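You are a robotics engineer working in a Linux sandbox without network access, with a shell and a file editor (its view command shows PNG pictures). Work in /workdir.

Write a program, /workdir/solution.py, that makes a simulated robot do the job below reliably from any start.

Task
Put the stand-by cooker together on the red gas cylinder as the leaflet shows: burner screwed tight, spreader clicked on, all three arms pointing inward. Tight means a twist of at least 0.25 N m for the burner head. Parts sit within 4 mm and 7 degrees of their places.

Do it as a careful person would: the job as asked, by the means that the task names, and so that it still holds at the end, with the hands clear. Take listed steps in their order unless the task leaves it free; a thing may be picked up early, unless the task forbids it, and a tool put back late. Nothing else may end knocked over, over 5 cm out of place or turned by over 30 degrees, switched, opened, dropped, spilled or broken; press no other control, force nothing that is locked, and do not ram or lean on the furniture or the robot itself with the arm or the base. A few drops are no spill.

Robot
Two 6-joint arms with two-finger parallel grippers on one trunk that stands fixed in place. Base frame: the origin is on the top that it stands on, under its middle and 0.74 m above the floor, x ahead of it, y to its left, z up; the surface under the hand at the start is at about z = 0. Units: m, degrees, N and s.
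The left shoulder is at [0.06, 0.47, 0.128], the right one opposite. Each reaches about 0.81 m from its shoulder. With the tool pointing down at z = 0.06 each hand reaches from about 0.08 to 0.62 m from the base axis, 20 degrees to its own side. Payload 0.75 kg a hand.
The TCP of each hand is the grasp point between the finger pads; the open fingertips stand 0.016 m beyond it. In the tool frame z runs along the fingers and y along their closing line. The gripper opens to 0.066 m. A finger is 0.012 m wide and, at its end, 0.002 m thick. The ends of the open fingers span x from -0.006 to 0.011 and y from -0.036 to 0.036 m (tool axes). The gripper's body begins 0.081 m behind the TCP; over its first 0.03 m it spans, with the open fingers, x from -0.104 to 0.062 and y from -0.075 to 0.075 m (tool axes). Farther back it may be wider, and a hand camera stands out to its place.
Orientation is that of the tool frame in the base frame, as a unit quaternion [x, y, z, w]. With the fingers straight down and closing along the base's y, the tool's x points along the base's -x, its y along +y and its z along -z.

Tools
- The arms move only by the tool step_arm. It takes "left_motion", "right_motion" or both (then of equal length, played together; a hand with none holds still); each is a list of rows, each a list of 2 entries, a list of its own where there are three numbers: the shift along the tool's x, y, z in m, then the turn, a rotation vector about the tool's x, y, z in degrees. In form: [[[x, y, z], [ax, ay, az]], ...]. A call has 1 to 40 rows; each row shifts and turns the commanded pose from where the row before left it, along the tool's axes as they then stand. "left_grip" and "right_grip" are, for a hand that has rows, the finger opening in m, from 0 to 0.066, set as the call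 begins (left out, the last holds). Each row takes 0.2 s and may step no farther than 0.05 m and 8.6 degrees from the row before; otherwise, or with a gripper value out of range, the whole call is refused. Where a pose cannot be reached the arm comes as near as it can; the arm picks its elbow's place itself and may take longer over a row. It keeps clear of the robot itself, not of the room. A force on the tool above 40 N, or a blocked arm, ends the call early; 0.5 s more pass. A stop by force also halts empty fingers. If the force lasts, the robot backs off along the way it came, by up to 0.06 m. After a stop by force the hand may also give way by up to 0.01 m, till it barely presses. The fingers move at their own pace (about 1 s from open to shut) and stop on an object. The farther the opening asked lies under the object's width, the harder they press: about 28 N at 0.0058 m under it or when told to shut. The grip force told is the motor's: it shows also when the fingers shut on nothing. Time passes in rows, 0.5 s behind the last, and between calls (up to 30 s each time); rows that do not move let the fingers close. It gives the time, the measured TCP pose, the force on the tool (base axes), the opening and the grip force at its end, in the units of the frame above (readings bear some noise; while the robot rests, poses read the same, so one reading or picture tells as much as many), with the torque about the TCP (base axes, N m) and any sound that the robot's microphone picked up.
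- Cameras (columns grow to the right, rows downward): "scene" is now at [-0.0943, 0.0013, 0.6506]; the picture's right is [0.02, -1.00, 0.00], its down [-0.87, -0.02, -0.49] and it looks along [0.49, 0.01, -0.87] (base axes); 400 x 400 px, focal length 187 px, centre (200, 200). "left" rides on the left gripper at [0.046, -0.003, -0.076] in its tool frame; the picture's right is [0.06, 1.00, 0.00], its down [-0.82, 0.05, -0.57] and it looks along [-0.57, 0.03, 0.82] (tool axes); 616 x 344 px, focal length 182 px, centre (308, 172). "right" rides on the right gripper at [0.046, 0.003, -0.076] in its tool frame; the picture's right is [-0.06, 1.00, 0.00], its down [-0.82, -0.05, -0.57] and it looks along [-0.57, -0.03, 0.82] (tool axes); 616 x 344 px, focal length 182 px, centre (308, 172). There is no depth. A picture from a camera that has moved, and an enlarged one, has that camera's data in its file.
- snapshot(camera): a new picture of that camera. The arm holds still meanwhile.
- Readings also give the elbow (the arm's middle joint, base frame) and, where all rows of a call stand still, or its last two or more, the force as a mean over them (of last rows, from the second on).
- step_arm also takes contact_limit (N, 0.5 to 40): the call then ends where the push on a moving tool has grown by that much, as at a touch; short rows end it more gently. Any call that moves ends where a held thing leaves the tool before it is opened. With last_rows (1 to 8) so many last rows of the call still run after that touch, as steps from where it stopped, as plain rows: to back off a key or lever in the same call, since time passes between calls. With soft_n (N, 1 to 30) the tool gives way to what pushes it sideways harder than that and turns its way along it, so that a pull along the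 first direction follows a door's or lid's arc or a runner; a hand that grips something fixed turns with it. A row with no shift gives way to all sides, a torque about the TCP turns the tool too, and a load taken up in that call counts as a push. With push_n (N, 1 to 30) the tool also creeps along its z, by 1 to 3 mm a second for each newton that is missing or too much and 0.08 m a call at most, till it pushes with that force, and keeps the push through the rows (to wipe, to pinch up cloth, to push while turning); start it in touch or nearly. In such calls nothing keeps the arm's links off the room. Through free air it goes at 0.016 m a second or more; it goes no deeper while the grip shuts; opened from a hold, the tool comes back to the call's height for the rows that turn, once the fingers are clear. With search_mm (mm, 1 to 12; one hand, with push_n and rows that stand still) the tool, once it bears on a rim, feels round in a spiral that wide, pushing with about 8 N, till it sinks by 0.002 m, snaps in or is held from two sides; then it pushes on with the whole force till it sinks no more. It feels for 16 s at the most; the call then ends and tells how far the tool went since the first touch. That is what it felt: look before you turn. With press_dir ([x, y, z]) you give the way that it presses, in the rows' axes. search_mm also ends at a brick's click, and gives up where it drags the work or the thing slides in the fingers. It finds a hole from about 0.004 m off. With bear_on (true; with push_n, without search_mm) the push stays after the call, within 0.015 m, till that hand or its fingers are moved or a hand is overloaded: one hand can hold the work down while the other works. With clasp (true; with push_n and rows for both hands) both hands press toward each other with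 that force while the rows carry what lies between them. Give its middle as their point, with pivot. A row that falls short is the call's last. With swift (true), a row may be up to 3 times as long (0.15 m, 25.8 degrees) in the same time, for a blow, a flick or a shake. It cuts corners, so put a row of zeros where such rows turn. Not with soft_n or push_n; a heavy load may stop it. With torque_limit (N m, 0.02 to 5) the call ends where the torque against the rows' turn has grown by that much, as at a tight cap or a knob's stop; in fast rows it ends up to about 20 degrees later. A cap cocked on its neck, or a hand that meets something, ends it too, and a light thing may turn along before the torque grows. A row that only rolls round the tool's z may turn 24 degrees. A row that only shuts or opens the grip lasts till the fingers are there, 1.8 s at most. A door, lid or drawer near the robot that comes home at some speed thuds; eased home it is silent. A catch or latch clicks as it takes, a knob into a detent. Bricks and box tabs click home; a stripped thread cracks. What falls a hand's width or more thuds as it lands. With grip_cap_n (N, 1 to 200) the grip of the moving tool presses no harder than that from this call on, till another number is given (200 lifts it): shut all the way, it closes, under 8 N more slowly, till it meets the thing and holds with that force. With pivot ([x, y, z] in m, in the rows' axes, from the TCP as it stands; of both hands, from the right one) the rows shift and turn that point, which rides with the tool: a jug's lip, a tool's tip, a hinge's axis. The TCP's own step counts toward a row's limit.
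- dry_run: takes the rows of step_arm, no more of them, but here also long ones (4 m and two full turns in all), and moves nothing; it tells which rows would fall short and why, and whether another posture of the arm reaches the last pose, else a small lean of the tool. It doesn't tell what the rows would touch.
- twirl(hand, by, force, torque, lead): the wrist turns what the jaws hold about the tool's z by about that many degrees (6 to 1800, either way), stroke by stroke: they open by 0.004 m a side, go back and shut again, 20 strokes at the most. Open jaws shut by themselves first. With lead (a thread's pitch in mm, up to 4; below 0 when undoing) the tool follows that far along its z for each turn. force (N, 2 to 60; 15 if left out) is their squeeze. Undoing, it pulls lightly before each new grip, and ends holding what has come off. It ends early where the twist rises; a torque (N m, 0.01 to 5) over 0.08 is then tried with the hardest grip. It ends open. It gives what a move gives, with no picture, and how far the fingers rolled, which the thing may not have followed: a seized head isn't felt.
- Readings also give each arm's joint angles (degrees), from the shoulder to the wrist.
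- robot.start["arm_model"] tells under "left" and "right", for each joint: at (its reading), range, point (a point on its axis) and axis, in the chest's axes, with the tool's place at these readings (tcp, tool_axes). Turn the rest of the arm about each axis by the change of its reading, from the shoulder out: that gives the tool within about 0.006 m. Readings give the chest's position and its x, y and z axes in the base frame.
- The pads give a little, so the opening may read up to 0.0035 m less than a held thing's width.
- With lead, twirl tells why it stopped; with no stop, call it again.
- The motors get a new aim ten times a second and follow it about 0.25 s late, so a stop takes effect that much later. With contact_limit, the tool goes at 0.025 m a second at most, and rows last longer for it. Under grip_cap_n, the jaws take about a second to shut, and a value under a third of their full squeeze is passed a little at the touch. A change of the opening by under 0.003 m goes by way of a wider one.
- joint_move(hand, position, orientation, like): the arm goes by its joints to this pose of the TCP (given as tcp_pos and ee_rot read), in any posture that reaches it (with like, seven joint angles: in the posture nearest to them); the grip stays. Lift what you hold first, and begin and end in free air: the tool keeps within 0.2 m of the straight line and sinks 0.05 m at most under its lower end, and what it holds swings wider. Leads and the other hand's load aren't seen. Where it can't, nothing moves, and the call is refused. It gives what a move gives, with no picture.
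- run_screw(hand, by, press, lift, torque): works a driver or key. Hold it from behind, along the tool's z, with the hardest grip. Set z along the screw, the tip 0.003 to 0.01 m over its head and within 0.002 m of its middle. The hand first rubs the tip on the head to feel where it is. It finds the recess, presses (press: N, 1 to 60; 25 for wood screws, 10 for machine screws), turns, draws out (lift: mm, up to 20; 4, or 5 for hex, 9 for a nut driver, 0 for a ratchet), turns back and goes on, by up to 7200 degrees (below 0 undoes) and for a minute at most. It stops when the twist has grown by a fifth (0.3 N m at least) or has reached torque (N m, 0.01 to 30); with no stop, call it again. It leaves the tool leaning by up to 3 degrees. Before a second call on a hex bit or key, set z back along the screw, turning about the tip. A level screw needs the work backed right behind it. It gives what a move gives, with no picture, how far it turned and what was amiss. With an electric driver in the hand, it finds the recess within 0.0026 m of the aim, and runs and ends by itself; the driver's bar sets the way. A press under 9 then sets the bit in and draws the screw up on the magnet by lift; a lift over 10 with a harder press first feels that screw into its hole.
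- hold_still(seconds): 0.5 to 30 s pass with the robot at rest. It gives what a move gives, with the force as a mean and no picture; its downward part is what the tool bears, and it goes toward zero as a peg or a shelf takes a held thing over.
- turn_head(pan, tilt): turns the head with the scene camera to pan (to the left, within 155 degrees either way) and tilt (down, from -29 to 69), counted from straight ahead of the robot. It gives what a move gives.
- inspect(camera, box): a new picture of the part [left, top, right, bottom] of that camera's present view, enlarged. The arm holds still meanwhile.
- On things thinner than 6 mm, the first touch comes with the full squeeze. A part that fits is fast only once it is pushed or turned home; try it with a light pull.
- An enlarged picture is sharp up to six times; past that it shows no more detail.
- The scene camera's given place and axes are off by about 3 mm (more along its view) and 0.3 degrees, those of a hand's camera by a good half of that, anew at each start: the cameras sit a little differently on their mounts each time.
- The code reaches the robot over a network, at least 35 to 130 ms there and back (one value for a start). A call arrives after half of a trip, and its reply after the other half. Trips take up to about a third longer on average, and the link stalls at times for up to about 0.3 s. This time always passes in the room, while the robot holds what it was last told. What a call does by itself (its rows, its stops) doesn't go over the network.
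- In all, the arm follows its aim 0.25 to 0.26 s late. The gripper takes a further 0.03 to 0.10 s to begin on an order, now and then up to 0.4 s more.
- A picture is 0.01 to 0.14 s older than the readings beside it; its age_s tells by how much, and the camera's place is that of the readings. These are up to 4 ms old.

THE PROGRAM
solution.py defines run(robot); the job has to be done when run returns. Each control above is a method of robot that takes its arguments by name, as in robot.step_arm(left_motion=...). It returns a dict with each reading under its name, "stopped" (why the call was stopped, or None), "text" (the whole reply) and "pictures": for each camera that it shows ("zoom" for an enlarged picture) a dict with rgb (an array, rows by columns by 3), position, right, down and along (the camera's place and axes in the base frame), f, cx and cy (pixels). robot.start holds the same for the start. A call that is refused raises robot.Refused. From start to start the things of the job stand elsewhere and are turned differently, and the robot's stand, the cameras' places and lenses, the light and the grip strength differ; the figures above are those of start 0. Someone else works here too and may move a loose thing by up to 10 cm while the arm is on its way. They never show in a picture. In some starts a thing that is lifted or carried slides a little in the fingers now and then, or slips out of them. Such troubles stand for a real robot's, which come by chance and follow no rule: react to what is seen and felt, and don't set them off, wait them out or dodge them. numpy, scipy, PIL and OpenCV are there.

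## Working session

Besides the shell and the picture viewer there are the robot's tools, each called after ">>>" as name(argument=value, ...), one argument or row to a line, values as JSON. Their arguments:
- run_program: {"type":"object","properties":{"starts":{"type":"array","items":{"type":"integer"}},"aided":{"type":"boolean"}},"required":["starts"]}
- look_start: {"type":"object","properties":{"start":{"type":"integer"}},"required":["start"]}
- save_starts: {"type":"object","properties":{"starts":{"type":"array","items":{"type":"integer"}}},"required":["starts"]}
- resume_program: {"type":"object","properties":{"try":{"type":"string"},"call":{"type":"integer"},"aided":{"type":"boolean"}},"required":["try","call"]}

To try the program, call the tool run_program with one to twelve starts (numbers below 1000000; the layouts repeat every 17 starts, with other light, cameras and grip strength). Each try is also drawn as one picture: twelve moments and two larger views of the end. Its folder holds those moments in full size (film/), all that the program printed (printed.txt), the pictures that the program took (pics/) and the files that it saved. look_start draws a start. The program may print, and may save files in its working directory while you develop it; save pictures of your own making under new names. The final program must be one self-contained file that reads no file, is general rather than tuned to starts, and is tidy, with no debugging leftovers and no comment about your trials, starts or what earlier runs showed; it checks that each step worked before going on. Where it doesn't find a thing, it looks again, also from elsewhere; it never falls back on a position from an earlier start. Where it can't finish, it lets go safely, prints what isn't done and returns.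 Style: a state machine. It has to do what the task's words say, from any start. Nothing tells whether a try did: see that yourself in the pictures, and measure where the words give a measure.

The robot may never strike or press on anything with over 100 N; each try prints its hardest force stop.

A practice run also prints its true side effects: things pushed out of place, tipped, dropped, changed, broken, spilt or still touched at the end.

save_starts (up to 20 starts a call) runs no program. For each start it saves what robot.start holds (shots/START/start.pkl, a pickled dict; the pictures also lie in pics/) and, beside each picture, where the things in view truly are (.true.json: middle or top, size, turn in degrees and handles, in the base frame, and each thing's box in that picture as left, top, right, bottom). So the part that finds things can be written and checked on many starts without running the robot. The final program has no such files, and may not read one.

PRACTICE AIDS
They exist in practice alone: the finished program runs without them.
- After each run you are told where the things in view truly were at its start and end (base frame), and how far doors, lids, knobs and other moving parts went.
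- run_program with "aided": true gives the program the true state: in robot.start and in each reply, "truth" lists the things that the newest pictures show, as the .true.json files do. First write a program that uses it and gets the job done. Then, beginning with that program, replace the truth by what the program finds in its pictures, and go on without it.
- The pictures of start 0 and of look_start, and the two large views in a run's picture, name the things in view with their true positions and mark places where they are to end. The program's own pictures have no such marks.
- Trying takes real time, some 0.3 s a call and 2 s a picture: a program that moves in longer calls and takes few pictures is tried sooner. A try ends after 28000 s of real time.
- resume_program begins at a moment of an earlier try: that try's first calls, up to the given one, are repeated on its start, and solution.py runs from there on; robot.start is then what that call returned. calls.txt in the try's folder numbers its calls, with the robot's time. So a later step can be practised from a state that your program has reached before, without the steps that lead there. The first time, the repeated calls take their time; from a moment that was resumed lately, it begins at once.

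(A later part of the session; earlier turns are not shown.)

```bash
cd /workdir/dev; cat p95_job.py
```

```text
# ---------------------------------------------------------------------------- the job

class Job:
    """The state machine.  Each state is a method that gives the next state; a setback leads to recover."""

    HEAD_ANGLES = [(8, 55), (25, 50), (-10, 62)]
    DITHER = np.array([(0, 0), (0, 0), (1, 0), (-1, 0), (0, 1), (0, -1), (1.5, 1.5), (-1.5, -1.5), (1.5, -1.5), (-1.5, 1.5)]) * MM
    TIGHT, PATIENCE = 0.55, 8

    def __init__(self, robot):
        self.robot, self.scene, self.camera = robot, Scene(), HeadCamera(robot)
        self.hands = [Hand(robot, name) for name in ('right', 'left')]
        self.planner = Planner(self.scene, self.hands)
        self.hand, self.move, self.origin, self.trouble = self.hands[0], None, None, None
        self.closeup, self.calibrated, self.setbacks = None, [], Counter()

    def run(self):
        state = self.survey
        while state:
            try:
                state = state()
            except (Setback, self.robot.Refused) as trouble:
                print(f'{state.__name__}: {trouble}')
                self.trouble, step = trouble, (self.undone + [None])[0]
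                self.setbacks[step] += 1
                if self.setbacks[step] > self.PATIENCE:
                    state = None if state == self.give_up else self.give_up
                else:
                    state = self.choose if isinstance(trouble, Turned) else self.recover
        print('Not done: ' + ', '.join(self.undone) if self.undone else 'The cooker is put together.')

    @property
    def undone(self):
        scene = self.scene
        steps = [('wind shield on the stud', scene.shield in scene.mounted), ('burner head on the stud', scene.head in scene.mounted),
                 ('burner head screwed tight', scene.tight), ('flame spreader clicked on', scene.spreader in scene.mounted)]
        steps += [(f'arm {k + 1} in its socket', k < sum(arm in scene.mounted for arm in scene.arms)) for k in range(3)]
        return [name for name, done in steps if not done]

    # ---- getting about

    def travel(self, goal, grip=None):
        """Takes the working hand, with what it holds, through free air to a posture."""
        hand, room = self.hand, self.scene.room()
        balls = np.vstack([hand_balls(max(hand.value('width'), grip or 0))]
                          + [np.pad(apply(part.T, part.shape.skin), ((0, 0), (0, 1))) for part in self.scene.held if part.parent is hand.body])
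        route = find_route(hand.joints, goal, lambda q: room.clearance(hand.balls_at(q, balls)))
        if hand.adrift:
            hand.resync()
        hand.follow(route, grip=grip)

    def park(self):
        if not self.hand.parked:
            self.travel(Hand.PARK)
            self.hand.parked = True

    def use(self, hand):
        if hand is not self.hand:
            self.park()
            self.hand = hand

    def withdraw(self, part):
        """Lets a part go and draws the hand back along its fingers."""
        self.hand.grip(part.parting)
        self.hand.line(part.backed(self.hand.pose), 0.012)

    # ---- finding things

    def survey(self):
        """Seeks all loose things with the head's camera."""
        scene = self.scene
        for hand in self.hands:
            self.use(hand)
            self.park()
        for angles in self.HEAD_ANGLES:
            self.camera.face(*angles)
            tiles = [self.camera.view(points) for points in Scene.TILES]
            scene.spot(scene.leaflet, self.camera, [self.camera.whole])
            found = scene.spot(scene.cylinder, self.camera, tiles)
            if found:
                self.camera.correct(scene.cylinder)
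            scene.spot(scene.tray, self.camera, [self.camera.whole])
            scene.spot(scene.holder, self.camera, tiles[::-1])
            for part in scene.parts:
                if part.parent is None and not (part.strayed and not part.known and scene.recall(part, self.camera)):
                    scene.spot(part, self.camera, tiles)
            if found and scene.holder.known and scene.leaflet.known:
                break
        if not found:
            raise Lost(scene.cylinder)
        for part in scene.parts:
            if part.parent is scene.cylinder and scene.seated(part, loose=True):
                scene.mount(part)
        return self.calibrate

    def calibrate(self):
        """Learns each hand's errors from four unlike views of the cylinder."""
        cylinder = self.scene.cylinder
        for hand in self.hands:
            if hand in self.calibrated:
                continue
            self.use(hand)
            options, chosen, looks = self.planner.views(hand, cylinder, apply(cylinder.T, [0, 0, 0.14]), 0.22), [], []
            for _ in range(min(4, len(options))):
                chosen.append(max(options, key=lambda o: min([np.linalg.norm(o[1] - c[1]) for c in chosen], default=0) / 30 - o[0]))
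            for _, q, _ in sorted(chosen, key=lambda option: option[1][5]):
                self.travel(q, 0.066)
                looks.append((hand.view(), hand.joints))
            if len(looks) < 3 or hand.calibrate(looks, Body(self.scene.whole(cylinder), cylinder.T)) > 4:
                raise Setback(f'the {hand.name} hand could not be calibrated')
            self.calibrated.append(hand)
        return self.choose

    def search(self, thing):
        """Seeks a thing with the hands' cameras: first behind the cylinder, then all over the table."""
        behind = self.scene.cylinder.T[:3, 3] * 1.6 + 0.05 * UP
        for point in [behind, *itertools.product((0.45, 0.2), (0.25, 0.0, -0.2), (0.05,))]:
            options = [(o[0] + 3 * (1 - o[2][2]), (hand, o[1])) for hand in self.hands for o in self.planner.views(hand, thing, np.array(point), 0.26)]
            if options:
                hand, q = cheapest(options, '')
                self.use(hand)
                self.travel(q)
                if self.scene.spot(thing, hand, [hand.view()]):
                    return
        raise Setback(f'the {thing.name} was not found')

    # ---- the steps

    def choose(self):
        """Goes to the leaflet's first step that isn't done."""
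        scene = self.scene
        if scene.held:
            return self.carry
        if scene.head in scene.mounted and not scene.tight:
            return self.screw
        loose = [part for part in scene.parts if part not in scene.mounted]
        if not loose:
            return self.finish
        for part in loose if loose[0] in scene.arms else loose[:1]:
            if not part.located:
                self.search(part.chain[-1])
            if part.parent is scene.cylinder and part.crown and (part in scene.arms or not part.pressed):
                self.move = self.planner.pressing(part)
                return self.press
        self.move = self.planner.arm_move() if loose[0] in scene.arms else self.planner.move(loose[0])
        return self.pick

    def approach(self, part, grasp, focus):
        """Brings the open fingers round a part; focus is the part, or the thing that it sits on."""
        hand, planned = self.hand, part.poised
        self.travel(hand.joints_near(part.backed(planned @ grasp)), part.opening)
        self.scene.sight(hand, focus)
        if gap(planned, part.poised)[1] > 12:
            raise Turned(f'the {part.name} lies otherwise than planned for')
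        hand.line(part.backed(part.poised @ grasp), 0.012)
        for back in (0.022, 0.0):
            hand.line(part.poised @ grasp @ shift(z=-back), 0.006)
            self.behold(part, focus)
        for _ in range(2):
            if gap(hand.pose, part.poised @ grasp)[0] > 2 * MM:
                hand.centre(np.zeros(3), (part.poised @ grasp)[:3, 3], 1.0 * MM, tries=3)
                self.behold(part, focus)
        if (inv(hand.pose) @ part.poised @ grasp)[2, 3] > 3.5 * MM:
            raise Setback(f'the fingers are held up beside the {part.name}')

    def behold(self, part, focus):
        """Checks from close by where a part is."""
        view = self.hand.view(margin(apply(part.world, part.shape.corners), 0.025 if focus is not part else 0.008))
        matches = self.scene.refine([view], {focus: (2, np.minimum(focus.sway, 1.0) + 0.3)}, (2, 1.2, 0.8, 0.5))
        if max(matches.values()) < 0.4:
            raise Lost(focus)
        if matches[part] < 0.25:
            raise Lost(part)

    def close_on(self, part):
        self.hand.grip(0)
        if not self.holds(part):
            raise Setback(f'the fingers did not get hold of the {part.name}')

    def pick(self):
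        hand, part, spin, grasp, _ = self.move
        self.use(hand)
        self.approach(part, spin @ grasp, part.chain[-1])
        self.close_on(part)
        self.origin, part.pressed = (part.parent, part.world), False
        off = inv(hand.pose) @ part.world @ spin @ grasp
        part.place(hand.pose @ pose(off[:3, 3] * [1, 0, 1], rotvec(off) * [0, 1, 0]) @ inv(grasp), hand.body)
        if part in self.scene.mounted:
            self.scene.mounted.remove(part)
        return self.lift

    def lift(self):
        """Raises the part in stages; an arm is put back if it slides in the fingers or takes the holder along."""
        (hand, part), (base, origin), start = self.move[:2], self.origin, self.hand.pose
        up = base.world[:3, 2] if base else UP
        for height in part.lifts:
            hand.line(pose(height * up) @ start, 0.008)
            view = self.gauge()
            risen = (part.world - origin)[:3, 3] @ up
            slid = base and (hand.pose - start)[:3, 3] @ up - risen > 0.01 and risen < 0.042
            if slid or base is self.scene.holder and self.scene.hoisted(view, height):
                hand.line(pose(-max(risen, 0) * up) @ hand.pose, 0.005)
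                part.place(origin, base)
                self.withdraw(part)
                raise Setback(f'the {part.name} slid in the fingers' if slid else 'the holder came up with the arm')
        return self.carry

    def holds(self, part):
        return part.widths[0] < self.hand.value('width') < part.widths[1]

    def gauge(self):
        """Checks that the part is in the fingers, and how; gives the view."""
        hand, part = self.move[:2]
        if not self.holds(part):
            raise Setback(f'the {part.name} is no longer held')
        view = hand.view(margin(apply(part.world, part.shape.corners), part.slide))
        if self.scene.gauge(view, part, self.move.grasp) < 0.3:
            raise Setback(f'the {part.name} is not seen in the fingers')
        return view

    def holding_at(self, height):
        """The tool pose that has the held part over its place, with its foot at a height on the cylinder."""
        return self.scene.cylinder.world @ self.move.place @ shift(z=height) @ inv(self.move.part.T)

    def carry(self):
        self.use(self.move.hand)
        self.move = self.planner.onward(self.move)
        if self.move.place is None:
            return self.lay
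        self.travel(self.planner.lookout(self.move))
        self.scene.sight(self.hand, self.scene.cylinder)
        self.travel(self.hand.joints_near(self.holding_at(self.move.part.entry + HOVER)))
        self.gauge()
        return self.mate

    @property
    def foot(self):
        """Where the held part's foot is, counted from its place and from the cylinder's bottom."""
        return (inv(self.scene.cylinder.world @ self.move.place) @ self.move.part.world)[:3, 3]

    def look(self):
        """Measures the held part against the cylinder; gives its foot."""
        hand, part, scene = self.hand, self.move.part, self.scene
        place = scene.cylinder.world @ self.move.place
        views = [hand.view(margin(apply(part.world, part.shape.corners), 0.04)), hand.view(margin(apply(place, [[0, 0, part.entry]]), 0.03))]
        matches = scene.refine(views, {part: (0.5, 0.5), scene.cylinder: (1.0, 0.2)})
        if matches.pop(part) < 0.3:
            raise Setback(f'the {part.name} has moved in the fingers')
        if max(matches.values()) < 0.25 or part in scene.arms and matches[scene.socket_at(self.move.place)] < 0.5:
            raise Lost(scene.cylinder)
        self.closeup = views[1]
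        return self.foot

    def mate(self):
        """Sets the part on with light pecks, till it is seen to have entered."""
        hand, part, rise = self.hand, self.move.part, 2.5 * MM
        hand.snapped = False
        for offset in self.DITHER:
            hand.line(self.holding_at(part.entry + 3 * rise), 0.006)
            foot = self.look()
            for _ in range(4):
                sinking = hand.slopes(part.T[:3, 3])[1]
                target = apply(self.scene.cylinder.world @ self.move.place, [*offset, part.entry]) + sinking / sinking[2] * rise
                miss = target - part.world[:3, 3]
                if np.linalg.norm(miss[:2]) < 0.5 * MM and abs(miss[2]) < 1.5 * MM:
                    break
                hand.centre(part.T[:3, 3], target, 0.3 * MM)
                foot = self.look()
            hand.dip(part.T[:3, 3], foot[2] - part.entry + 4.5 * MM)
            if self.look()[2] < part.entry - 2.2 * MM:
                return self.click if part is self.scene.spreader else self.lower
            hand.line(shift(z=3 * rise) @ hand.pose, 0.006)
            self.gauge()
        raise Setback(f'the {part.name} would not go in')

    def lower(self):
        """Lowers the part that has entered, a little at a time."""
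        hand, part, stalls = self.hand, self.move.part, 0
        while stalls < 3:
            before = self.foot[2]
            if part in self.scene.arms and before < part.entry - 0.014 and not self.scene.sheathed(self.closeup, part):
                raise Lost(self.scene.cylinder)
            if before < part.release + 2 * MM:
                return self.release
            hand.glide(hand.straight(self.holding_at(max(before - 0.009, part.release - MM))), 0.003, pause=3)
            stalls += before - self.look()[2] < 2 * MM
        raise Setback(f'the {part.name} sticks on its way down')

    def push(self):
        """Pushes straight down: a spreader ever harder till it is heard to snap, an arm just lightly."""
        hand, part = self.move[:2]
        for force in (14, 19, 25) if part is self.scene.spreader else (8,):
            if not hand.snapped:
                hand.rest(12, push_n=force, press_dir=(-UP @ hand.pose[:3, :3]).tolist())
        if part is self.scene.spreader:
            self.scene.clicked = hand.snapped

    def click(self):
        self.push()
        return self.release

    def press(self):
        """Pushes a part that sits in its place, but isn't home, down with the shut fingertips."""
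        hand, part, _, grasp, _ = self.move
        self.use(hand)
        self.travel(hand.joints_near(part.backed(part.poised @ grasp)), part.parting)
        self.scene.sight(hand, self.scene.cylinder)
        hand.grip(0)
        over = shift(z=0.012) @ part.poised @ grasp
        hand.line(over, 0.008)
        hand.centre(np.zeros(3), over[:3, 3], MM, tries=4)
        hand.snapped, part.pressed = False, True
        self.push()
        hand.line(part.backed(hand.pose), 0.012)
        hand.grip(part.parting)
        return self.check

    def release(self):
        part, place = self.move.part, self.move.place
        height = min((inv(self.scene.cylinder.world) @ part.world)[2, 3], part.release)
        part.place(self.scene.cylinder.world @ place @ shift(z=height if part is self.scene.head else part.seat), self.scene.cylinder)
        self.withdraw(part)
        return self.check

    def inspect(self, part, place, loose):
        """Sees that a part sits in its place."""
        hand, scene = self.hand, self.scene
        scene.sight(hand, scene.cylinder)
        if scene.fathom(hand.view(margin(apply(part.world, part.shape.corners), 0.015)), part, place) < 0.35:
            raise Lost(part)
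        if not scene.seated(part, loose):
            raise Setback(f'the {part.name} does not sit right')
        scene.mount(part)

    def check(self):
        self.inspect(self.move.part, self.move.place, loose=True)
        return self.choose

    def lay(self):
        """Lays down a part that can't go to its place as it is held; this counts as a setback."""
        self.put_down()
        raise Setback(f'the {self.move.part.name} has to be taken anew')

    def put_down(self):
        hand, part = self.move[:2]
        self.use(hand)
        tool = self.planner.laying(hand, part)
        self.travel(hand.joints_for(shift(z=0.06) @ tool))
        hand.glide(hand.straight(tool), 0.004, pause=3)
        self.scene.lose(part)
        hand.grip(part.opening)
        hand.glide(hand.straight(hand.pose @ shift(z=-0.03)), 0.01, pause=3)

    def screw(self):
        """Turns the burner head clockwise, stroke by stroke, till it resists."""
        scene, head = self.scene, self.scene.head
        hand, grasp, first, last = self.planner.stroke()
        self.use(hand)
        head.expect(turn('z', -heading(scene.cylinder.T[:3, 0])) @ shift(z=head.T[2, 3]), head.play)
        self.approach(head, turn('z', first) @ grasp, scene.cylinder)
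        total = 0
        while total < 2600:
            self.close_on(head)
            tight, turned = self.wind(first - last)
            total += max(turned, 60)
            head.expect(shift(z=max(-head.pitch * turned / 360, head.seat - head.T[2, 3])) @ head.T, head.play)
            if tight:
                self.withdraw(head)
                self.inspect(head, np.eye(4), loose=False)
                scene.tight = True
                return self.choose
            hand.grip(head.opening)
            hand.follow(self.arc(turned, 0.0), 0.03)
            self.behold(head, scene.cylinder)
            spin = turn('z', first - heading(head.world[:3, 0]))
            hand.line(head.world @ spin @ grasp, 0.004)
        raise Setback('the burner head does not get tight')

    def arc(self, degrees, lead):
        """Joint waypoints that swing the tool round the cylinder's axis."""
        C, start = self.scene.cylinder.world, self.hand.pose
        swings = np.linspace(0, degrees, int(abs(degrees) / 10) + 2)[1:]
        return self.hand.trace([C @ shift(z=lead * (Head.pitch * a / 360 - MM)) @ turn('z', a) @ inv(C) @ start for a in swings])

    def wind(self, stroke):
        """Turns the gripped head by one stroke; tells whether it has come tight, and by how much it turned."""
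        hand, start, turned = self.hand, heading(self.hand.pose[:3, 1]), 0.0
        for _ in range(8):
            stopped = hand.glide(self.arc(turned - stroke, 1.0), 0.03, pause=2, torque_limit=0.25)
            if stopped and 'torque' not in stopped:
                raise Setback(f'the {hand.name} hand was stopped: {stopped}')
            turned = wrap(start - heading(hand.pose[:3, 1]) - stroke / 2) + stroke / 2
            tight = bool(stopped) and self.tighten(stroke - turned + 6)
            turned = wrap(start - heading(hand.pose[:3, 1]) - stroke / 2) + stroke / 2
            if tight or not stopped or turned > stroke - 15:
                break
        return tight, turned

    def tighten(self, most):
        """Turns on in small steps while the twist rises, by so many degrees at most; tells whether the head has come tight."""
        hand, highest = self.hand, 0.0
        axis = hand.reading @ inv(hand.pose) @ self.scene.cylinder.world
        for turned in range(2, int(min(most, 40)), 2):
            stopped = hand.play([axis @ turn('z', -2) @ inv(axis) @ hand.aim] * 4)
            highest = max(highest, hand.twist)
            if stopped or highest > self.TIGHT or turned >= 8 and highest < 0.25:
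                break
        return highest > self.TIGHT

    # ---- ends and setbacks

    def finish(self):
        """Takes the hands away and sees that all parts are still on the cylinder."""
        scene = self.scene
        self.park()
        self.camera.face(*self.HEAD_ANGLES[0])
        if not scene.spot(scene.cylinder, self.camera, [self.camera.view(points) for points in Scene.TILES]):
            raise Lost(scene.cylinder)
        view = self.camera.view(margin(apply(scene.cylinder.world, scene.whole(scene.cylinder).corners), 0.01))
        matches = scene.refine([view], {scene.cylinder: (2, 1)})
        for part in (scene.shield, scene.spreader, *scene.arms):
            if matches[part] < 0.15:
                raise Lost(part)

    def recover(self):
        """Gets the hand clear, with its part if it still has it, and looks at everything anew."""
        hand, scene = self.hand, self.scene
        self.planner.shunned.append(hand.pose)
        if isinstance(self.trouble, Lost):
            scene.lose(self.trouble.thing)
        carried = [part for part in scene.held if part.parent is hand.body]
        if carried and not self.holds(carried[0]):
            scene.lose(carried.pop())
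        if hand.pose[2, 3] < 0.3 and not hand.parked:
            if not carried:
                hand.grip(min(0.066, max(hand.value('width') + 0.012, 0.02)))
            clear = shift(z=0.045) @ hand.pose if carried else hand.pose @ shift(z=-0.06)
            hand.glide(hand.straight(clear), 0.01, pause=3)
        return self.survey

    def give_up(self):
        self.recover()
        if self.scene.held:
            self.put_down()
        self.park()


def run(robot):
    Job(robot).run()
```

```bash
cd /workdir; grep -E '^!!|^END' runs/032_*/log.txt | cut -c1-220; cat dev/lg.sh; cat dev/t_drop.py; cat dev/t_plan.py | head -40; cat dev/snap.py
```

```text
runs/032_start222/log.txt:!! pick Turned('the flame spreader lies otherwise than planned for')
runs/032_start222/log.txt:!! pick Turned('the flame spreader lies otherwise than planned for')
runs/032_start222/log.txt:!! pick Turned('the flame spreader lies otherwise than planned for')
runs/032_start222/log.txt:END [] {'flame spreader clicked on': 3} real=2150 calls=614
runs/032_start224/log.txt:!! lift Setback('the left hand was stopped: stopped in row 12 (left hand): the held thing left the tool; the commanded pose is now the measured one')
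runs/032_start224/log.txt:!! search Setback('the burner head was not found')
runs/032_start224/log.txt:!! choose Setback('the burner head was not found')
runs/032_start224/log.txt:!! pick Turned('the burner head lies otherwise than planned for')
runs/032_start224/log.txt:!! pick Lost('the burner head is not where it was')
runs/032_start224/log.txt:!! search Setback('the burner head was not found')
runs/032_start224/log.txt:!! choose Setback('the burner head was not found')
runs/032_start224/log.txt:END ['burner head on the stud', 'burner head screwed tight', 'flame spreader clicked on', 'arm 1 in its socket', 'arm 2 in its socket', 'arm 3 in its socket'] {'burner head on the stud': 5} real
runs/032_start229/log.txt:END [] {} real=1974 calls=518
runs/032_start230/log.txt:END [] {} real=1950 calls=514
runs/032_start232/log.txt:!! calibrate Setback('the right hand could not be calibrated')
runs/032_start232/log.txt:!! lift Setback('the pot support arm slid in the fingers')
runs/032_start232/log.txt:END [] {'wind shield on the stud': 1, 'arm 3 in its socket': 1} real=2033 calls=501
runs/032_start234/log.txt:!! calibrate Setback('the right hand could not be calibrated')
runs/032_start234/log.txt:!! lift Setback('the holder came up with the arm')
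runs/032_start234/log.txt:!! lift Setback('the holder came up with the arm')
runs/032_start234/log.txt:END [] {'wind shield on the stud': 1, 'arm 1 in its socket': 1, 'arm 2 in its socket': 1} real=2460 calls=648
runs/032_start235/log.txt:END [] {} real=1928 calls=525
runs/032_start237/log.txt:!! lift Setback('the pot support arm slid in the fingers')
runs/032_start237/log.txt:END [] {'arm 1 in its socket': 1} real=1933 calls=510
runs/032_start238/log.txt:!! carry Setback('the left hand was stopped: stopped in row 11 (left hand): the held thing left the tool; the commanded pose is now the measured one')
runs/032_start238/log.txt:!! pick Setback('the fingers are held up beside the flame spreader')
runs/032_start238/log.txt:!! pick Setback('the fingers are held up beside the flame spreader')
runs/032_start238/log.txt:!! pick Setback('the left hand was stopped: stopped in row 5 (left hand): the force on the tool passed its limit at 44 N (the readings are from after the stop); the commanded pose is now the mea
runs/032_start238/log.txt:!! pick Setback('the fingers did not get hold of the flame spreader')
runs/032_start238/log.txt:END ['flame spreader clicked on', 'arm 1 in its socket', 'arm 2 in its socket', 'arm 3 in its socket'] {'flame spreader clicked on': 5} real=1373 calls=358
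runs/032_start240/log.txt:!! pick Lost('the flame spreader is not where it was')
runs/032_start240/log.txt:!! lift Setback('the left hand was stopped: stopped in row 8 (left hand): the held thing left the tool; the commanded pose is now the measured one')
runs/032_start240/log.txt:!! lay Setback('the pot support arm has to be taken anew')
runs/032_start240/log.txt:!! lower Setback('the pot support arm sticks on its way down')
runs/032_start240/log.txt:END [] {'flame spreader clicked on': 2, 'arm 2 in its socket': 2} real=2094 calls=516
runs/032_start248/log.txt:!! pick Setback('the left hand was stopped: stopped in row 34 (left hand): the force on the tool passed its limit at 47 N (the readings are from after the stop); the commanded pose is now the me
runs/032_start248/log.txt:END [] {'wind shield on the stud': 1} real=1740 calls=445
runs/032_start253/log.txt:!! lift Setback('the pot support arm slid in the fingers')
runs/032_start253/log.txt:END [] {'arm 3 in its socket': 1} real=1922 calls=508
#!/bin/bash
# lg.sh RUN FROMCALL TOCALL [grep -v pattern]
awk -v a=$2 -v b=$3 '{ if (match($0,/#[0-9]+/)) n=substr($0,RSTART+1,RLENGTH-1)+0; if (n>=a && n<=b) print }' /workdir/runs/$1*/log.txt | grep -Ev "${4:-^ +J |sweep|spot}" | sed -E 's/ +/ /g; s/\[ /[/g; s/ \]/]/g' | cut -c1-${W:-170}
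from t_plan import *
from snap import v6
rng=np.random.default_rng(int(sys.argv[1])); kind=sys.argv[3]
def lean(G): return round(angle(G[:3,2],-UP))
for it in range(int(sys.argv[2])):
    n=rng.integers(17)
    robot=types.SimpleNamespace(start=start(n)); hands=[Hand(robot,h) for h in('left','right')]
    sc=mkscene(n); P=Planner(sc,hands); C=sc.cylinder.T
    for p in (sc.shield,sc.head,sc.spreader)[:3 if kind=='arm' else 1]: p.place(C@shift(z=p.seat),sc.cylinder); sc.mounted.append(p)
    if kind=='arm':
        k=rng.integers(3)
        for a,S in list(zip(sc.arms,rng.permutation(3)))[:k]: a.place(C@SOCKETS[S]@shift(z=a.seat),sc.cylinder); sc.mounted.append(a)
        part=sc.arms[k]
    else: part=sc.head
    sc.lose(part)
    while 1:
        a=rng.uniform(0,6.28); p=C[:3,3]+rng.uniform(.11,.22)*np.array([np.cos(a),np.sin(a),0])
        T=part.rests[rng.integers(len(part.rests))]; T=pose(p)@T
        if sc.room(floor=-1).clearance(np.pad(apply(T,part.shape.skin),((0,0),(0,1)))[None])[0]>0.001 and p[0]>0.06: break
    part.place(T,None); part.known=True; o=[f'L{n} p{p[:2].round(2)} r{np.linalg.norm(p-C[:3,3]):.2f} k{len(sc.mounted)-3}']; t0=time.time()
    for step in range(7):
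        if all(p in sc.mounted for p in ([part] if kind!='arm' else sc.arms)): o.append('OK'); break
        try: m=P.arm_move() if kind=='arm' else P.move(part)
        except Setback as e: o.append('FAIL '+str(e)); break
        q=m.part; tag=f"{m.hand.name[0]}{'*' if q.parent is None else ''}L{lean(m.grasp)}"
        if m.place is None:
            q.place(m.hand.pose@inv(m.grasp),m.hand.body); q.T=inv(m.grasp)
            try: tool=P.laying(m.hand,q)
            except Setback as e: o.append('FAIL '+str(e)); break
            q.place(min(q.rests_near(tool@q.T),key=lambda R:angle(R[:3,2],(tool@q.T)[:3,2])+(kind=='arm')*angle(R[:3,0],(tool@q.T)[:3,0])),None); o.append(tag+f'>lay{tool[:2,3].round(2)}')
        else:
            q.place(C@m.place@shift(z=q.seat),sc.cylinder); o.append(tag+f'>{round(heading(m.place[:3,3])/120)%3}')
            if q not in sc.mounted: sc.mounted.append(q)
    print(' '.join(o),f'{time.time()-t0:.0f}s',flush=True)
from all import *
from t_reach import truth
import time, types, glob as _g
def mkscene(n):
    T=truth(n); sc=Scene()
    c=T['small gas cylinder'][0]; sc.cylinder.expect(shift(*c['centre'][:2])@turn('z',c['yaw']+90))
    ho=T['arm holder'][0]; sc.holder.expect(shift(*ho['centre'][:2])@turn('z',ho['yaw']+180)@shift(-0.014))
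    d=pickle.load(open(_g.glob(f'/workdir/runs/*_start{170+n}/data.pkl')[0],'rb')); cam=types.SimpleNamespace(body=Body(Shape(),np.eye(4)))
    cam.whole=View(d['whole'],cam.body,camera_pose(d['whole'])); cam.view=lambda p:cam.whole; ok=sc.spot(sc.leaflet,cam,[cam.whole]); print('  leaflet',ok,sc.leaflet.T[:2,3],heading(sc.leaflet.T[:3,0]).round())
    sc.spot(sc.tray,cam,[cam.whole])
    for name,p in(('wind shield',sc.shield),('burner head',sc.head),('flame spreader',sc.spreader)):
        t=T[name][0]
        p.expect(shift(*t['centre'][:2],t['foot_top_z'][0]))
        if p is sc.head and t['tilt']>40: p.expect(shift(*t['centre'][:2],0.024)@turn('z',{2:60,3:80}[n])@turn('y',78)@shift(z=-.0315))
    for t in sc.things[:6]: t.known=True
    return sc
def desc(h,T): 
    q=h.joints_for(T); return f"e{q[2]:.0f} r{q[3]:.0f} p{q[4]:.0f}"
if __name__=='__main__':
  for n in map(int,sys.argv[1:]):
    robot=types.SimpleNamespace(start=start(n)); hands=[Hand(robot,h) for h in('left','right')]
    sc=mkscene(n); P=Planner(sc,hands); o=[]; t0=time.time()
    def lean(G): return f"{angle(G[:3,2],-UP)*np.sign(G[2,0]*-1):.0f}"
    for k in range(9):
        part=[p for p in (sc.shield,sc.head,sc.spreader,*sc.arms) if p not in sc.mounted][:1]
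        if not part: break
        part=part[0]
        try: m=P.arm_move() if isinstance(part,Arm) else P.move(part)
        except Setback as e: o.append(str(e)); 
        else:
            part=m.part
            if m.place is None: o.append('RELAY L'+lean(m.grasp)); m=m._replace(place=np.eye(4))
            kind='FEW'[int(round(-heading(m.grasp[:3,1])/90+1))%3] if isinstance(part,Arm) else part.name.split()[1][:2]
            src=sc.arms.index(part) if isinstance(part,Arm) else ''
            o.append(f"{m.hand.name[0]}{kind}{src}{'*' if part in sc.mounted else ''}>{round(heading(m.place[:3,3])/120)%3 if isinstance(part,Arm) else ''} L{lean(m.grasp)} [{desc(m.hand,part.world@m.spin@m.grasp)}>{desc(m.hand,sc.cylinder.T@m.place@shift(z=part.entry)@m.grasp)}]")
            part.place(sc.cylinder.T@m.place@shift(z=part.seat),sc.cylinder)
        if part not in sc.mounted: sc.mounted.append(part)
        if part is sc.head:
            h,G,a,b=P.stroke(); o.append(f"TURN {h.name[0]} L{lean(G)} {a-b} {desc(h,sc.cylinder.T@shift(z=.163)@turn('z',a)@G)}")
    print(n,' '.join(o),f'{time.time()-t0:.0f}s',flush=True)
from all import *
import glob as _gl
def loadsnap(run,k):
    d=pickle.load(open(_gl.glob(f'/workdir/runs/{run}*/v{k:03d}.pkl')[0],'rb'))
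    hb=Body(make_fingers(d['width']),d['carrier']); sc=Scene()
    v=View(dict(rgb=cv2.imdecode(d['rgb'],1),f=d['f'],cx=d['c'][0],cy=d['c'][1]),hb,d['mount'])
    for t,(W,loc,par) in zip(sc.things,d['things']):
        t.place(W,hb if par=='hand' else None if par is None else sc.things[par]); t.known=loc and par is None
    return sc,v,d
def crop(v,point,half,out=400,bodies=(),others=()):
    c=v.project(np.array([point]))[0]; r=half*v.f/apply(inv(v.camera),point)[2]; k=out/(2*r)
    M=np.array([[k,0,out/2-k*(c[0]-.5)-.5],[0,k,out/2-k*(c[1]-.5)-.5]]); im=cv2.warpAffine(v.rgb,M,(out,out),flags=cv2.INTER_CUBIC)
    im=np.clip((im/255.)**.75*255,0,255).astype(np.uint8)
    for i,b in enumerate(bodies):
        for p in v.marks(b.world,v.outline(b,[*bodies,*others,v.carrier]))[0]:
            q=(p-c)*k+out/2-.5
            if np.abs(q).max()<1e4: cv2.circle(im,(int(q[0]*16),int(q[1]*16)),18,[(0,255,0),(0,255,255),(255,0,255),(255,255,0)][i%4],-1,cv2.LINE_AA,4)
    return im
def v6(T): return np.r_[T[:3,3]/MM,rotvec(T)/DEG].round(1)
```

```bash
cd /workdir; ls runs/032_start238 | head -120; ls runs/032_start238/film; cat runs/032_start238/printed.txt | tail -30
```

```text
calls.txt
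film
film.png
log.txt
pics
printed.txt
solution.py
v001_orient.jpg
v002_orient.jpg
v003_orient.jpg
v004_orient.jpg
v005_orient.jpg
v006_orient.jpg
v007_orient.jpg
v008_orient.jpg
v009.pkl
v009_sight_windshield.jpg
v010.pkl
v010_refine.jpg
v011.pkl
v011_refine.jpg
v012.pkl
v012_gauge.jpg
v013.pkl
v013_sight_cylinder.jpg
v014.pkl
v014_gauge.jpg
v015.pkl
v015_refine.jpg
v016.pkl
v016_refine.jpg
v017.pkl
v017_refine.jpg
v018.pkl
v018_gauge.jpg
v019.pkl
v019_refine.jpg
v020.pkl
v020_refine.jpg
v021.pkl
v021_refine.jpg
v022.pkl
v022_refine.jpg
v023.pkl
v023_gauge.jpg
v024.pkl
v024_refine.jpg
v025.pkl
v025_refine.jpg
v026.pkl
v026_refine.jpg
v027.pkl
v027_gauge.jpg
v028.pkl
v028_refine.jpg
v029.pkl
v029_refine.jpg
v030.pkl
v030_refine.jpg
v031.pkl
v031_refine.jpg
v032.pkl
v032_refine.jpg
v033.pkl
v033_sight_cylinder.jpg
v034.pkl
v034_fathom.jpg
v035.pkl
v035_sight_burnerhead.jpg
v036.pkl
v036_refine.jpg
v037.pkl
v037_refine.jpg
v038.pkl
v038_gauge.jpg
v039.pkl
v039_sight_cylinder.jpg
v040.pkl
v040_gauge.jpg
v041.pkl
v041_refine.jpg
v042.pkl
v042_refine.jpg
v043.pkl
v043_refine.jpg
v044.pkl
v044_refine.jpg
v045.pkl
v045_refine.jpg
v046.pkl
v046_refine.jpg
v047.pkl
v047_refine.jpg
v048.pkl
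v048_refine.jpg
v049.pkl
v049_refine.jpg
v050.pkl
v050_sight_cylinder.jpg
v051.pkl
v051_fathom.jpg
v052.pkl
v052_sight_cylinder.jpg
v053.pkl
v053_refine.jpg
v054.pkl
v054_refine.jpg
v055.pkl
v055_refine.jpg
v056.pkl
v056_refine.jpg
v057.pkl
v057_refine.jpg
v058.pkl
v058_refine.jpg
v059.pkl
v059_sight_cylinder.jpg
v060.pkl
v060_fathom.jpg
v061.pkl
00_0s.png
01_26s.png
02_68s.png
03_123s.png
04_157s.png
05_195s.png
06_245s.png
07_303s.png
08_385s.png
09_481s.png
10_561s.png
11_636s.png
carry: the left hand was stopped: stopped in row 11 (left hand): the held thing left the tool; the commanded pose is now the measured one
pick: the fingers are held up beside the flame spreader
pick: the fingers are held up beside the flame spreader
pick: the left hand was stopped: stopped in row 5 (left hand): the force on the tool passed its limit at 44 N (the readings are from after the stop); the commanded pose is now the measured one
pick: the fingers did not get hold of the flame spreader
Not done: flame spreader clicked on, arm 1 in its socket, arm 2 in its socket, arm 3 in its socket
```

```bash
cd /workdir; grep -lE 'held thing left' runs/0*/log.txt | while read f; do echo $f; grep -B3 -m3 'held thing left' $f | grep -E '#[0-9]+' | tail -2 | cut -c1-150; done; ls runs | wc -l; ls runs | cut -c1-3 | uniq -c | tail -12
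```

```text
runs/029_start4/log.txt
== carry #255 t=462 real=491
      #256 l step21  t=465 p=[315.6  48.7 226.4] F=[ 2.3 -5.2  3.7] tw=0.00 r=36.9 w=0.0 stopped in row 11 (left hand): the held thing left the tool; 
runs/030_start214/log.txt
== lift #179 t=388 real=621
      #180 l step12  t=390 p=[476.8 197.7  65.8] F=[ 3.1 -2.   2.6] tw=0.01 r=7.7 w=0.0 stopped in row 9 (left hand): the held thing left the tool; th
runs/031_start232/log.txt
== lay #456 t=860 real=1394
      #457 r step21  t=864 p=[269.6  20.  189.7] F=[-4.3 -5.9 -1.3] tw=0.04 r=7.0 w=0.0 stopped in row 10 (right hand): the held thing left the tool; 
runs/032_start224/log.txt
== lift #106 t=207 real=507
      #107 l step12  t=210 p=[496.5 238.4  98.8] F=[-4.2  1.  -1.2] tw=-0.05 r=97.2 w=0.1 stopped in row 12 (left hand): the held thing left the tool;
runs/032_start238/log.txt
== carry #247 t=468 real=1072
      #248 l step20  t=472 p=[383.  152.6 213.1] F=[ 6.  -4.5  3.6] tw=-0.01 r=93.2 w=0.0 stopped in row 11 (left hand): the held thing left the tool;
runs/032_start240/log.txt
== lift #217 t=455 real=1010
      #218 l step12  t=457 p=[189.1 291.3  66.7] F=[ 1.5 -0.7  2.9] tw=-0.01 r=149.3 w=0.0 stopped in row 8 (left hand): the held thing left the tool;
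86
      1 021
      1 022
      1 023
      1 024
      1 025
      1 026
      1 027
      1 028
      6 029
      8 030
     12 031
     12 032
```

```bash
cd /workdir/dev; cat pm.py; python3 pm.py 500 032_start238:67-72
```

```text
# pm.py width run:id ... -> /tmp/g.png   (overlay jpgs from several runs)
import sys,glob
sys.path.insert(0,'/workdir/dev')
from util import *
w=int(sys.argv[1]); ims=[]
for a in sys.argv[2:]:
    r,ids=a.split(':'); run=sorted(glob.glob(f'/workdir/runs/{r}'))[0]
    for x in ids.split(','):
        lo,_,hi=x.partition('-')
        for k in range(int(lo),int(hi or lo)+1):
            for f in glob.glob(f'{run}/v{k:03d}_*.jpg'):
                im=np.array(Image.open(f)); ims.append(label(cv2.resize(im,(w,int(w*im.shape[0]/im.shape[1])),interpolation=cv2.INTER_AREA),r[-7:]+' '+f.split('/')[-1][:-4]))
sheet(ims,'/tmp/g.png',1620)
```

View /tmp/g.png

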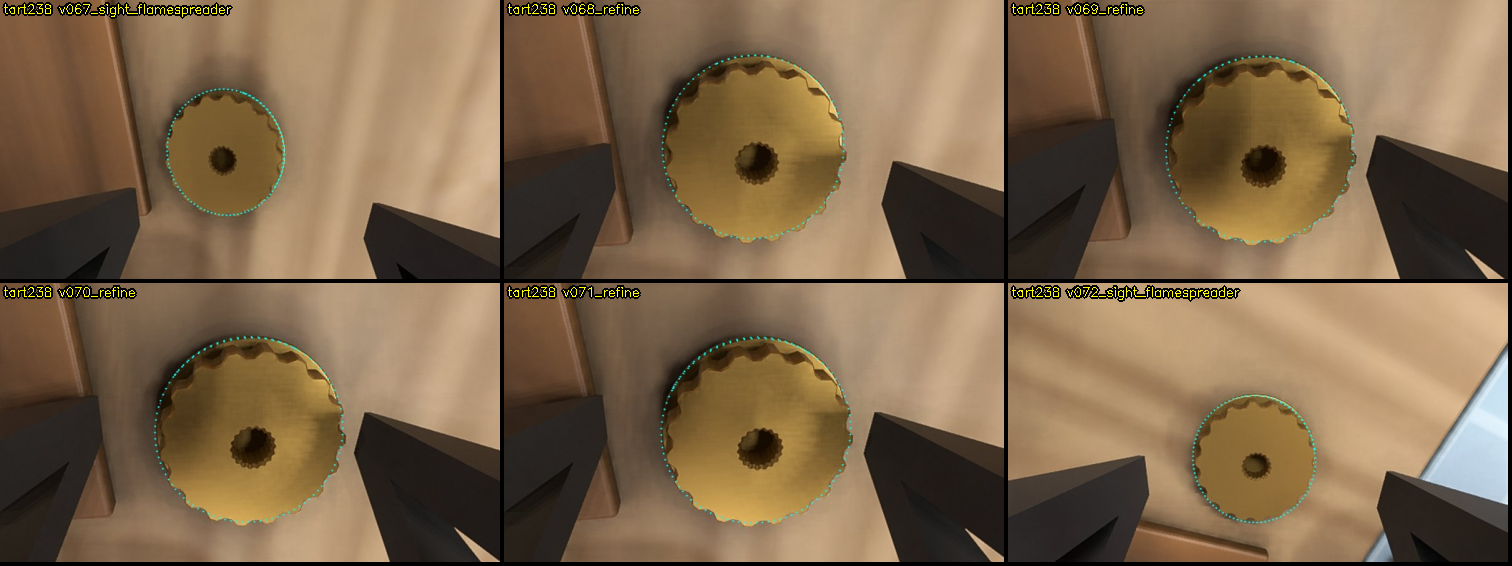

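```bash
cd /workdir; W=200 dev/lg.sh 032_start248 20 48 'sweep|orient' | head -70; ls runs/032_start248/film; tail -5 runs/032_start248/printed.txt
```

```text
 #21 r step7 {'right_grip': 0.066} t=45 p=[238.5 98. 237.] F=[-1.3 -10. -2.5] tw=-0.06 r=45.4 w=65.7 
 J r 0 0 q 80.42 23.56 66.63 -30.04 54.54 45.35 went 7.46 5.68 -8.85 -16.93 11.56 26.06 lag 0.33 -0.27 -0.89 -0.62 0.34 0.49 err -0.27 0.08 -0.13 0.30 -0.20 -0.24 mm [1.9 0.3 -0.]
 calibrated right 0.9 [0.2 0. 0. -0.9 -2.7 -0.6 0.1 0.3 -2.5 -13.2 0.6 0.9] mount [-1.4 0.1 -1.4 0.1 -0.1 -0.1]
 #23 r step24 t=66 p=[196.1 -457.2 335.6] F=[2. 1.5 3.2] tw=-0.03 r=5.1 w=65.7 
 J r 0 0 q 5.43 -37.37 101.93 0.12 114.17 5.14 went -75.42 -60.56 35.37 30.04 59.46 -40.35 lag -0.53 -0.14 -0.06 0.17 0.07 -0.45 err 0.43 -0.37 -0.07 0.12 0.17 0.14 mm [-1.9 1.4 1.3]
 #24 l step32 {'left_grip': 0.066} t=73 p=[318.1 171.5 285.2] F=[-3.7 5.4 -2.5] tw=0.07 r=-145.7 w=66.0 
 J l 0 0 q 49.14 8.23 68.58 0.01 103.04 -145.68 went 44.41 45.52 -33.87 0.05 -11.09 -150.34 lag 0.17 -0.23 -0.73 -0.01 -0.32 -0.14 err 0.03 -0.16 -0.02 0.01 0.02 0.21 mm [-0.5 0.2 1.2]
 #26 l step24 {'left_grip': 0.066} t=78 p=[257.1 265.7 236.6] F=[2.8 -1.7 2.9] tw=-0.03 r=-38.6 w=66.0 
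 J l 0 0 q 32.59 -40.10 133.44 26.12 48.51 -38.60 went -16.45 -48.24 64.85 25.88 -55.05 107.63 lag 0.15 -0.53 0.06 0.02 -0.83 0.75 err -0.10 -0.09 0.01 0.23 0.52 -0.55 mm [-1.6 0.3 -0.4]
 #28 l step16 {'left_grip': 0.066} t=82 p=[304.8 173.7 284.1] F=[-4.7 5.7 -4.6] tw=0.00 r=50.6 w=66.0 
 J l 0 0 q 50.50 6.23 71.45 -0.15 102.50 50.59 went 17.85 46.36 -62.01 -26.12 53.80 89.05 lag 0.13 -0.28 -0.75 -0.10 0.06 0.33 err 0.06 -0.02 0.01 -0.15 0.19 0.14 mm [-0.4 0.6 0.1]
 #30 l step19 {'left_grip': 0.066} t=87 p=[312.6 166.1 284.] F=[-4.1 4.1 -2.7] tw=-0.02 r=155.2 w=66.0 
 J l 0 0 q 50.19 8.48 68.47 0.14 103.14 155.17 went -0.41 2.28 -3.01 0.15 0.56 104.51 lag 0.00 -0.27 -0.79 -0.01 0.08 0.32 err 0.10 -0.03 0.04 0.14 0.08 0.08 mm [-1.2 -0.4 0.]
 calibrated left 1.8 [0.5 -0.1 -0. -1.5 -0.6 -4.8 0.8 -0.2 -2. -3.9 -2.4 0.1] mount [-2.1 -2.3 1.5 0.2 0.1 -0.2]
== choose #31 t=87 real=336
== pick #31 t=87 real=337 left wind shield grasp[-55. -0. 36. -127.3 127.3 0.] place[0. 0. 0. 0. 0. 0.]
 #32 l step40 {'left_grip': 0.026} t=110 p=[259.9 292.7 176.6] F=[-4.9 7.1 -1.8] tw=-0.06 r=-71.5 w=25.9 stopped in row 34 (left hand): the force on the tool passed its limit at 47 N (the readings are
 J l 1 0 q 42.49 -20.44 121.56 -1.67 72.78 -71.48 went -1.62 -2.11 6.95 2.28 -5.51 -23.36 lag 0.10 -0.58 -0.35 -0.06 -0.23 0.17 err 3.86 4.91 -21.88 -2.89 10.92 74.45 mm [53. -53.9 90.4]
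!! pick Setback('the left hand was stopped: stopped in row 34 (left hand): the force on the tool passed its limit at 47 N (the readings are from after the stop); the commanded pose is now the measured
== recover #32 t=110 real=351
 #33 l step1 {'left_grip': 0.0379} t=111 p=[260.5 292.7 177.2] F=[-2.1 1.9 -2.2] tw=-0.00 r=-71.2 w=37.3 
 #34 l step11 t=114 p=[255.6 294.6 237.6] F=[1.5 -0.6 -3.2] tw=-0.02 r=-71.0 w=37.3 
 J l 0 0 q 42.82 -22.29 111.35 -1.55 84.88 -70.98 went 0.19 -0.36 -2.55 -0.00 2.92 0.03 lag 0.41 -1.30 -0.33 -0.05 0.14 0.22 err -0.25 0.35 -0.44 -0.01 -0.03 0.15 mm [2.4 -0.7 0.9]
== survey #34 t=114 real=353
 #35 l join0 t=115 p=[254.9 294.9 239.8] F=[2.8 -1.9 0.7] tw=-0.03 r=-70.9 w=37.3 
 #36 l step21 t=120 p=[198.1 457.5 334.1] F=[0.8 -1.2 -2.9] tw=0.04 r=5.3 w=37.3 
 J l 0 0 q 5.35 -37.40 101.99 -0.03 113.91 5.34 went -37.91 -14.34 -9.25 1.59 29.01 75.90 lag -0.30 -0.16 -0.76 0.09 0.20 0.02 err 0.35 -0.40 -0.01 -0.03 -0.09 0.34 mm [-1.2 -0.7 1.]
 spot leaflet True [553.1 199.9 0. -0.3 -7.5 1.7]
 spot cylinder True [287. 219.9 -10.2 -0.2 0. -10.6]
 spot tray True [416.5 655.2 -0. 0.1 0. 0.5]
 spot arm holder True [344.3 -37.6 0. -0.4 -0.3 99.5]
 spot wind shield True [217.5 400.4 -0. -0.4 0.3 0.]
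 spot burner head True [469.9 117.7 2. -0.2 0.6 0.]
 spot flame spreader True [466.3 203.2 4. -1.9 1.8 0.]
== calibrate #48 t=120 real=400
== choose #48 t=120 real=400
== pick #48 t=120 real=400 left wind shield grasp[-55. -0. 36. -127.3 127.3 0.] place[0. 0. 0. 0. 0. 80.]
00_0s.png
01_22s.png
02_73s.png
03_120s.png
04_142s.png
05_187s.png
06_258s.png
07_338s.png
08_436s.png
09_541s.png
10_705s.png
11_798s.png
pick: the left hand was stopped: stopped in row 34 (left hand): the force on the tool passed its limit at 47 N (the readings are from after the stop); the commanded pose is now the measured one
The cooker is put together.
```

```bash
cd /workdir; grep -nE '^==|^!!|spot flame|sight flame' runs/032_start222/log.txt | sed -E 's/ +/ /g' | cut -c1-170 | sed -n '18,42p'; grep -E 'calibrated|orient' runs/032_start232/log.txt runs/032_start234/log.txt | sed -E 's/ +/ /g' | cut -c15-190
```

```text
222:== release #121 t=224 real=513
226:== check #123 t=228 real=517
232:== choose #125 t=228 real=528
233:== screw #125 t=228 real=528
248:== wind #133 t=248 real=553
260:== wind #141 t=275 real=593
272:== wind #149 t=303 real=637
284:== wind #157 t=330 real=691
296:== wind #165 t=360 real=759
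299:== tighten #166 t=366 real=781
312:== choose #174 t=375 real=811
313:== pick #174 t=375 real=812 left flame spreader grasp[ 2. 0. 20.5 0. 180. 0. ] place[ 0. 0. 0. 0. 0. 20.]
318: sight flame spreader [336.3 362.6 4.8 15.7 4.7 0. ] moved [-2. 1.8 0.8] v045
319:!! pick Turned('the flame spreader lies otherwise than planned for')
320:== choose #177 t=386 real=821
321:== pick #177 t=386 real=822 left flame spreader grasp[ 2. 0. 20.5 0. 180. 0. ] place[ 0. 0. 0. 0. 0. 20.]
325: sight flame spreader [337.2 360.5 7.3 -1.4 -2.5 0. ] moved [ 0.9 -2.1 2.5] v046
326:!! pick Turned('the flame spreader lies otherwise than planned for')
327:== choose #179 t=390 real=828
328:== pick #179 t=390 real=829 left flame spreader grasp[ 2. 0. 20.5 0. 180. 0. ] place[ 0. 0. 0. 0. 0. 20.]
332: sight flame spreader [337. 358.4 4.7 -13.3 0.8 -0. ] moved [-0.3 -2.1 -2.5] v047
333:!! pick Turned('the flame spreader lies otherwise than planned for')
334:== choose #181 t=394 real=836
335:== pick #181 t=394 real=836 left flame spreader grasp[ 2. 0. 20.5 0. 180. 0. ] place[ 0. 0. 0. 0. 0. 20.]
339: sight flame spreader [336.9 359. 4.3 -11. -0.9 -0. ] moved [-0. 0.6 -0.4] v048
232/log.txt: orient 0.25 [-1.6 8.9 14.8 5.1 5.4 -4.5] v001
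232/log.txt: orient 0.31 [ -7.7 -10.8 1.5 8.4 -6.7 -0.4] v002
232/log.txt: orient 0.29 [-3.8 -3.5 4.3 5.2 1.1 7.8] v003
232/log.txt: orient 0.26 [ -2.8 9.7 21.6 -6.7 -12.6 -2. ] v004
232/log.txt: calibrated right inf [0. 0. 0. 0. 0. 0. 0. 0. 0. 0. 0. 0.] mount [-3.2 0.4 3.2 -0. -0.1 0. ]
232/log.txt:!! calibrate Setback('the right hand could not be calibrated')
232/log.txt: orient 0.75 [ 3.5 -3.2 10.1 0.6 3.5 -4.7] v005
232/log.txt: orient 0.75 [ 3.4 3.6 -0.5 0.2 -0.1 -0.1] v006
232/log.txt: orient 0.73 [ 0.6 2.1 -0.3 0.4 -0.1 -0.4] v007
232/log.txt: orient 0.72 [ 2. 0.6 0.2 0.2 0.1 -0.1] v008
232/log.txt: calibrated right 1.4 [ 0.9 -0. 0.7 -3.3 -1.9 -4.8 0.7 0.2 -1.8 -6. 4. -0.3] mount [-3.2 0.4 3.2 -0. -0.1 0. ]
232/log.txt: orient 0.68 [ 6.1 -2.9 0.4 2.6 2. 2.2] v009
232/log.txt: orient 0.72 [-0.3 -2.4 -2. 0. -0.4 -0.1] v010
232/log.txt: orient 0.65 [-1.2 0.2 -1.3 0. 0.5 0. ] v011
232/log.txt: orient 0.62 [-0.1 -0.7 -0.8 -0. -0. 0.3] v012
232/log.txt: calibrated left 0.9 [ 0.8 0.5 -0.5 -2.4 1.6 -1.9 0.5 0. -2.2 2.8 0.4 0.5] mount [ 1.8 -0. -1.6 0.1 -0. -0. ]
234/log.txt: orient 0.34 [ 18.5 7.4 -10.6 -8.5 -0.4 -3.5] v001
234/log.txt: orient 0.34 [ 15.1 3.7 -14.2 -2.1 5.1 -4.9] v002
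234/log.txt: orient 0.37 [ 29.1 18.7 -15. 3.2 4.6 -0.8] v003
234/log.txt: orient 0.4 [ 34.1 0.2 -29.6 1.7 1.6 -2.2] v004
234/log.txt: calibrated right inf [0. 0. 0. 0. 0. 0. 0. 0. 0. 0. 0. 0.] mount [-2.8 -1.9 4.7 0.1 -0. 0.2]
234/log.txt:!! calibrate Setback('the right hand could not be calibrated')
234/log.txt: orient 0.68 [ 3.4 -0.3 -4.2 0.4 -0.2 0. ] v005
234/log.txt: orient 0.72 [ 1.4 1.5 0.3 0.1 -0.2 -0.1] v006
234/log.txt: orient 0.7 [ 1.2 2.1 -0.1 0.2 0.2 -0.3] v007
234/log.txt: orient 0.68 [ 1. 1.9 0.9 0.3 0.2 -0.6] v008
234/log.txt: calibrated right 1.1 [-0.9 0. 0.6 0.6 -0.8 -1.4 0. 0.1 -2.2 -8. -0.4 0.9] mount [-2.8 -1.9 4.8 0. -0. 0.2]
234/log.txt: orient 0.66 [-3.1 1.5 -7.1 -0.8 -2.7 -1.9] v009
234/log.txt: orient 0.65 [ 0.8 -2.6 -0.3 0.1 -0.4 0.8] v010
234/log.txt: orient 0.59 [ 0.6 0.3 -0.9 0. -0.4 0.3] v011
234/log.txt: orient 0.68 [-0.1 -0.6 -1. 0. -0.2 -0. ] v012
234/log.txt: calibrated left 1.4 [-0.4 -0.4 0.2 2.4 0.2 1.8 0.6 -0.5 -1.5 2.8 1.1 -0.3] mount [-1.5 0.5 3.2 0.1 -0. 0. ]
```

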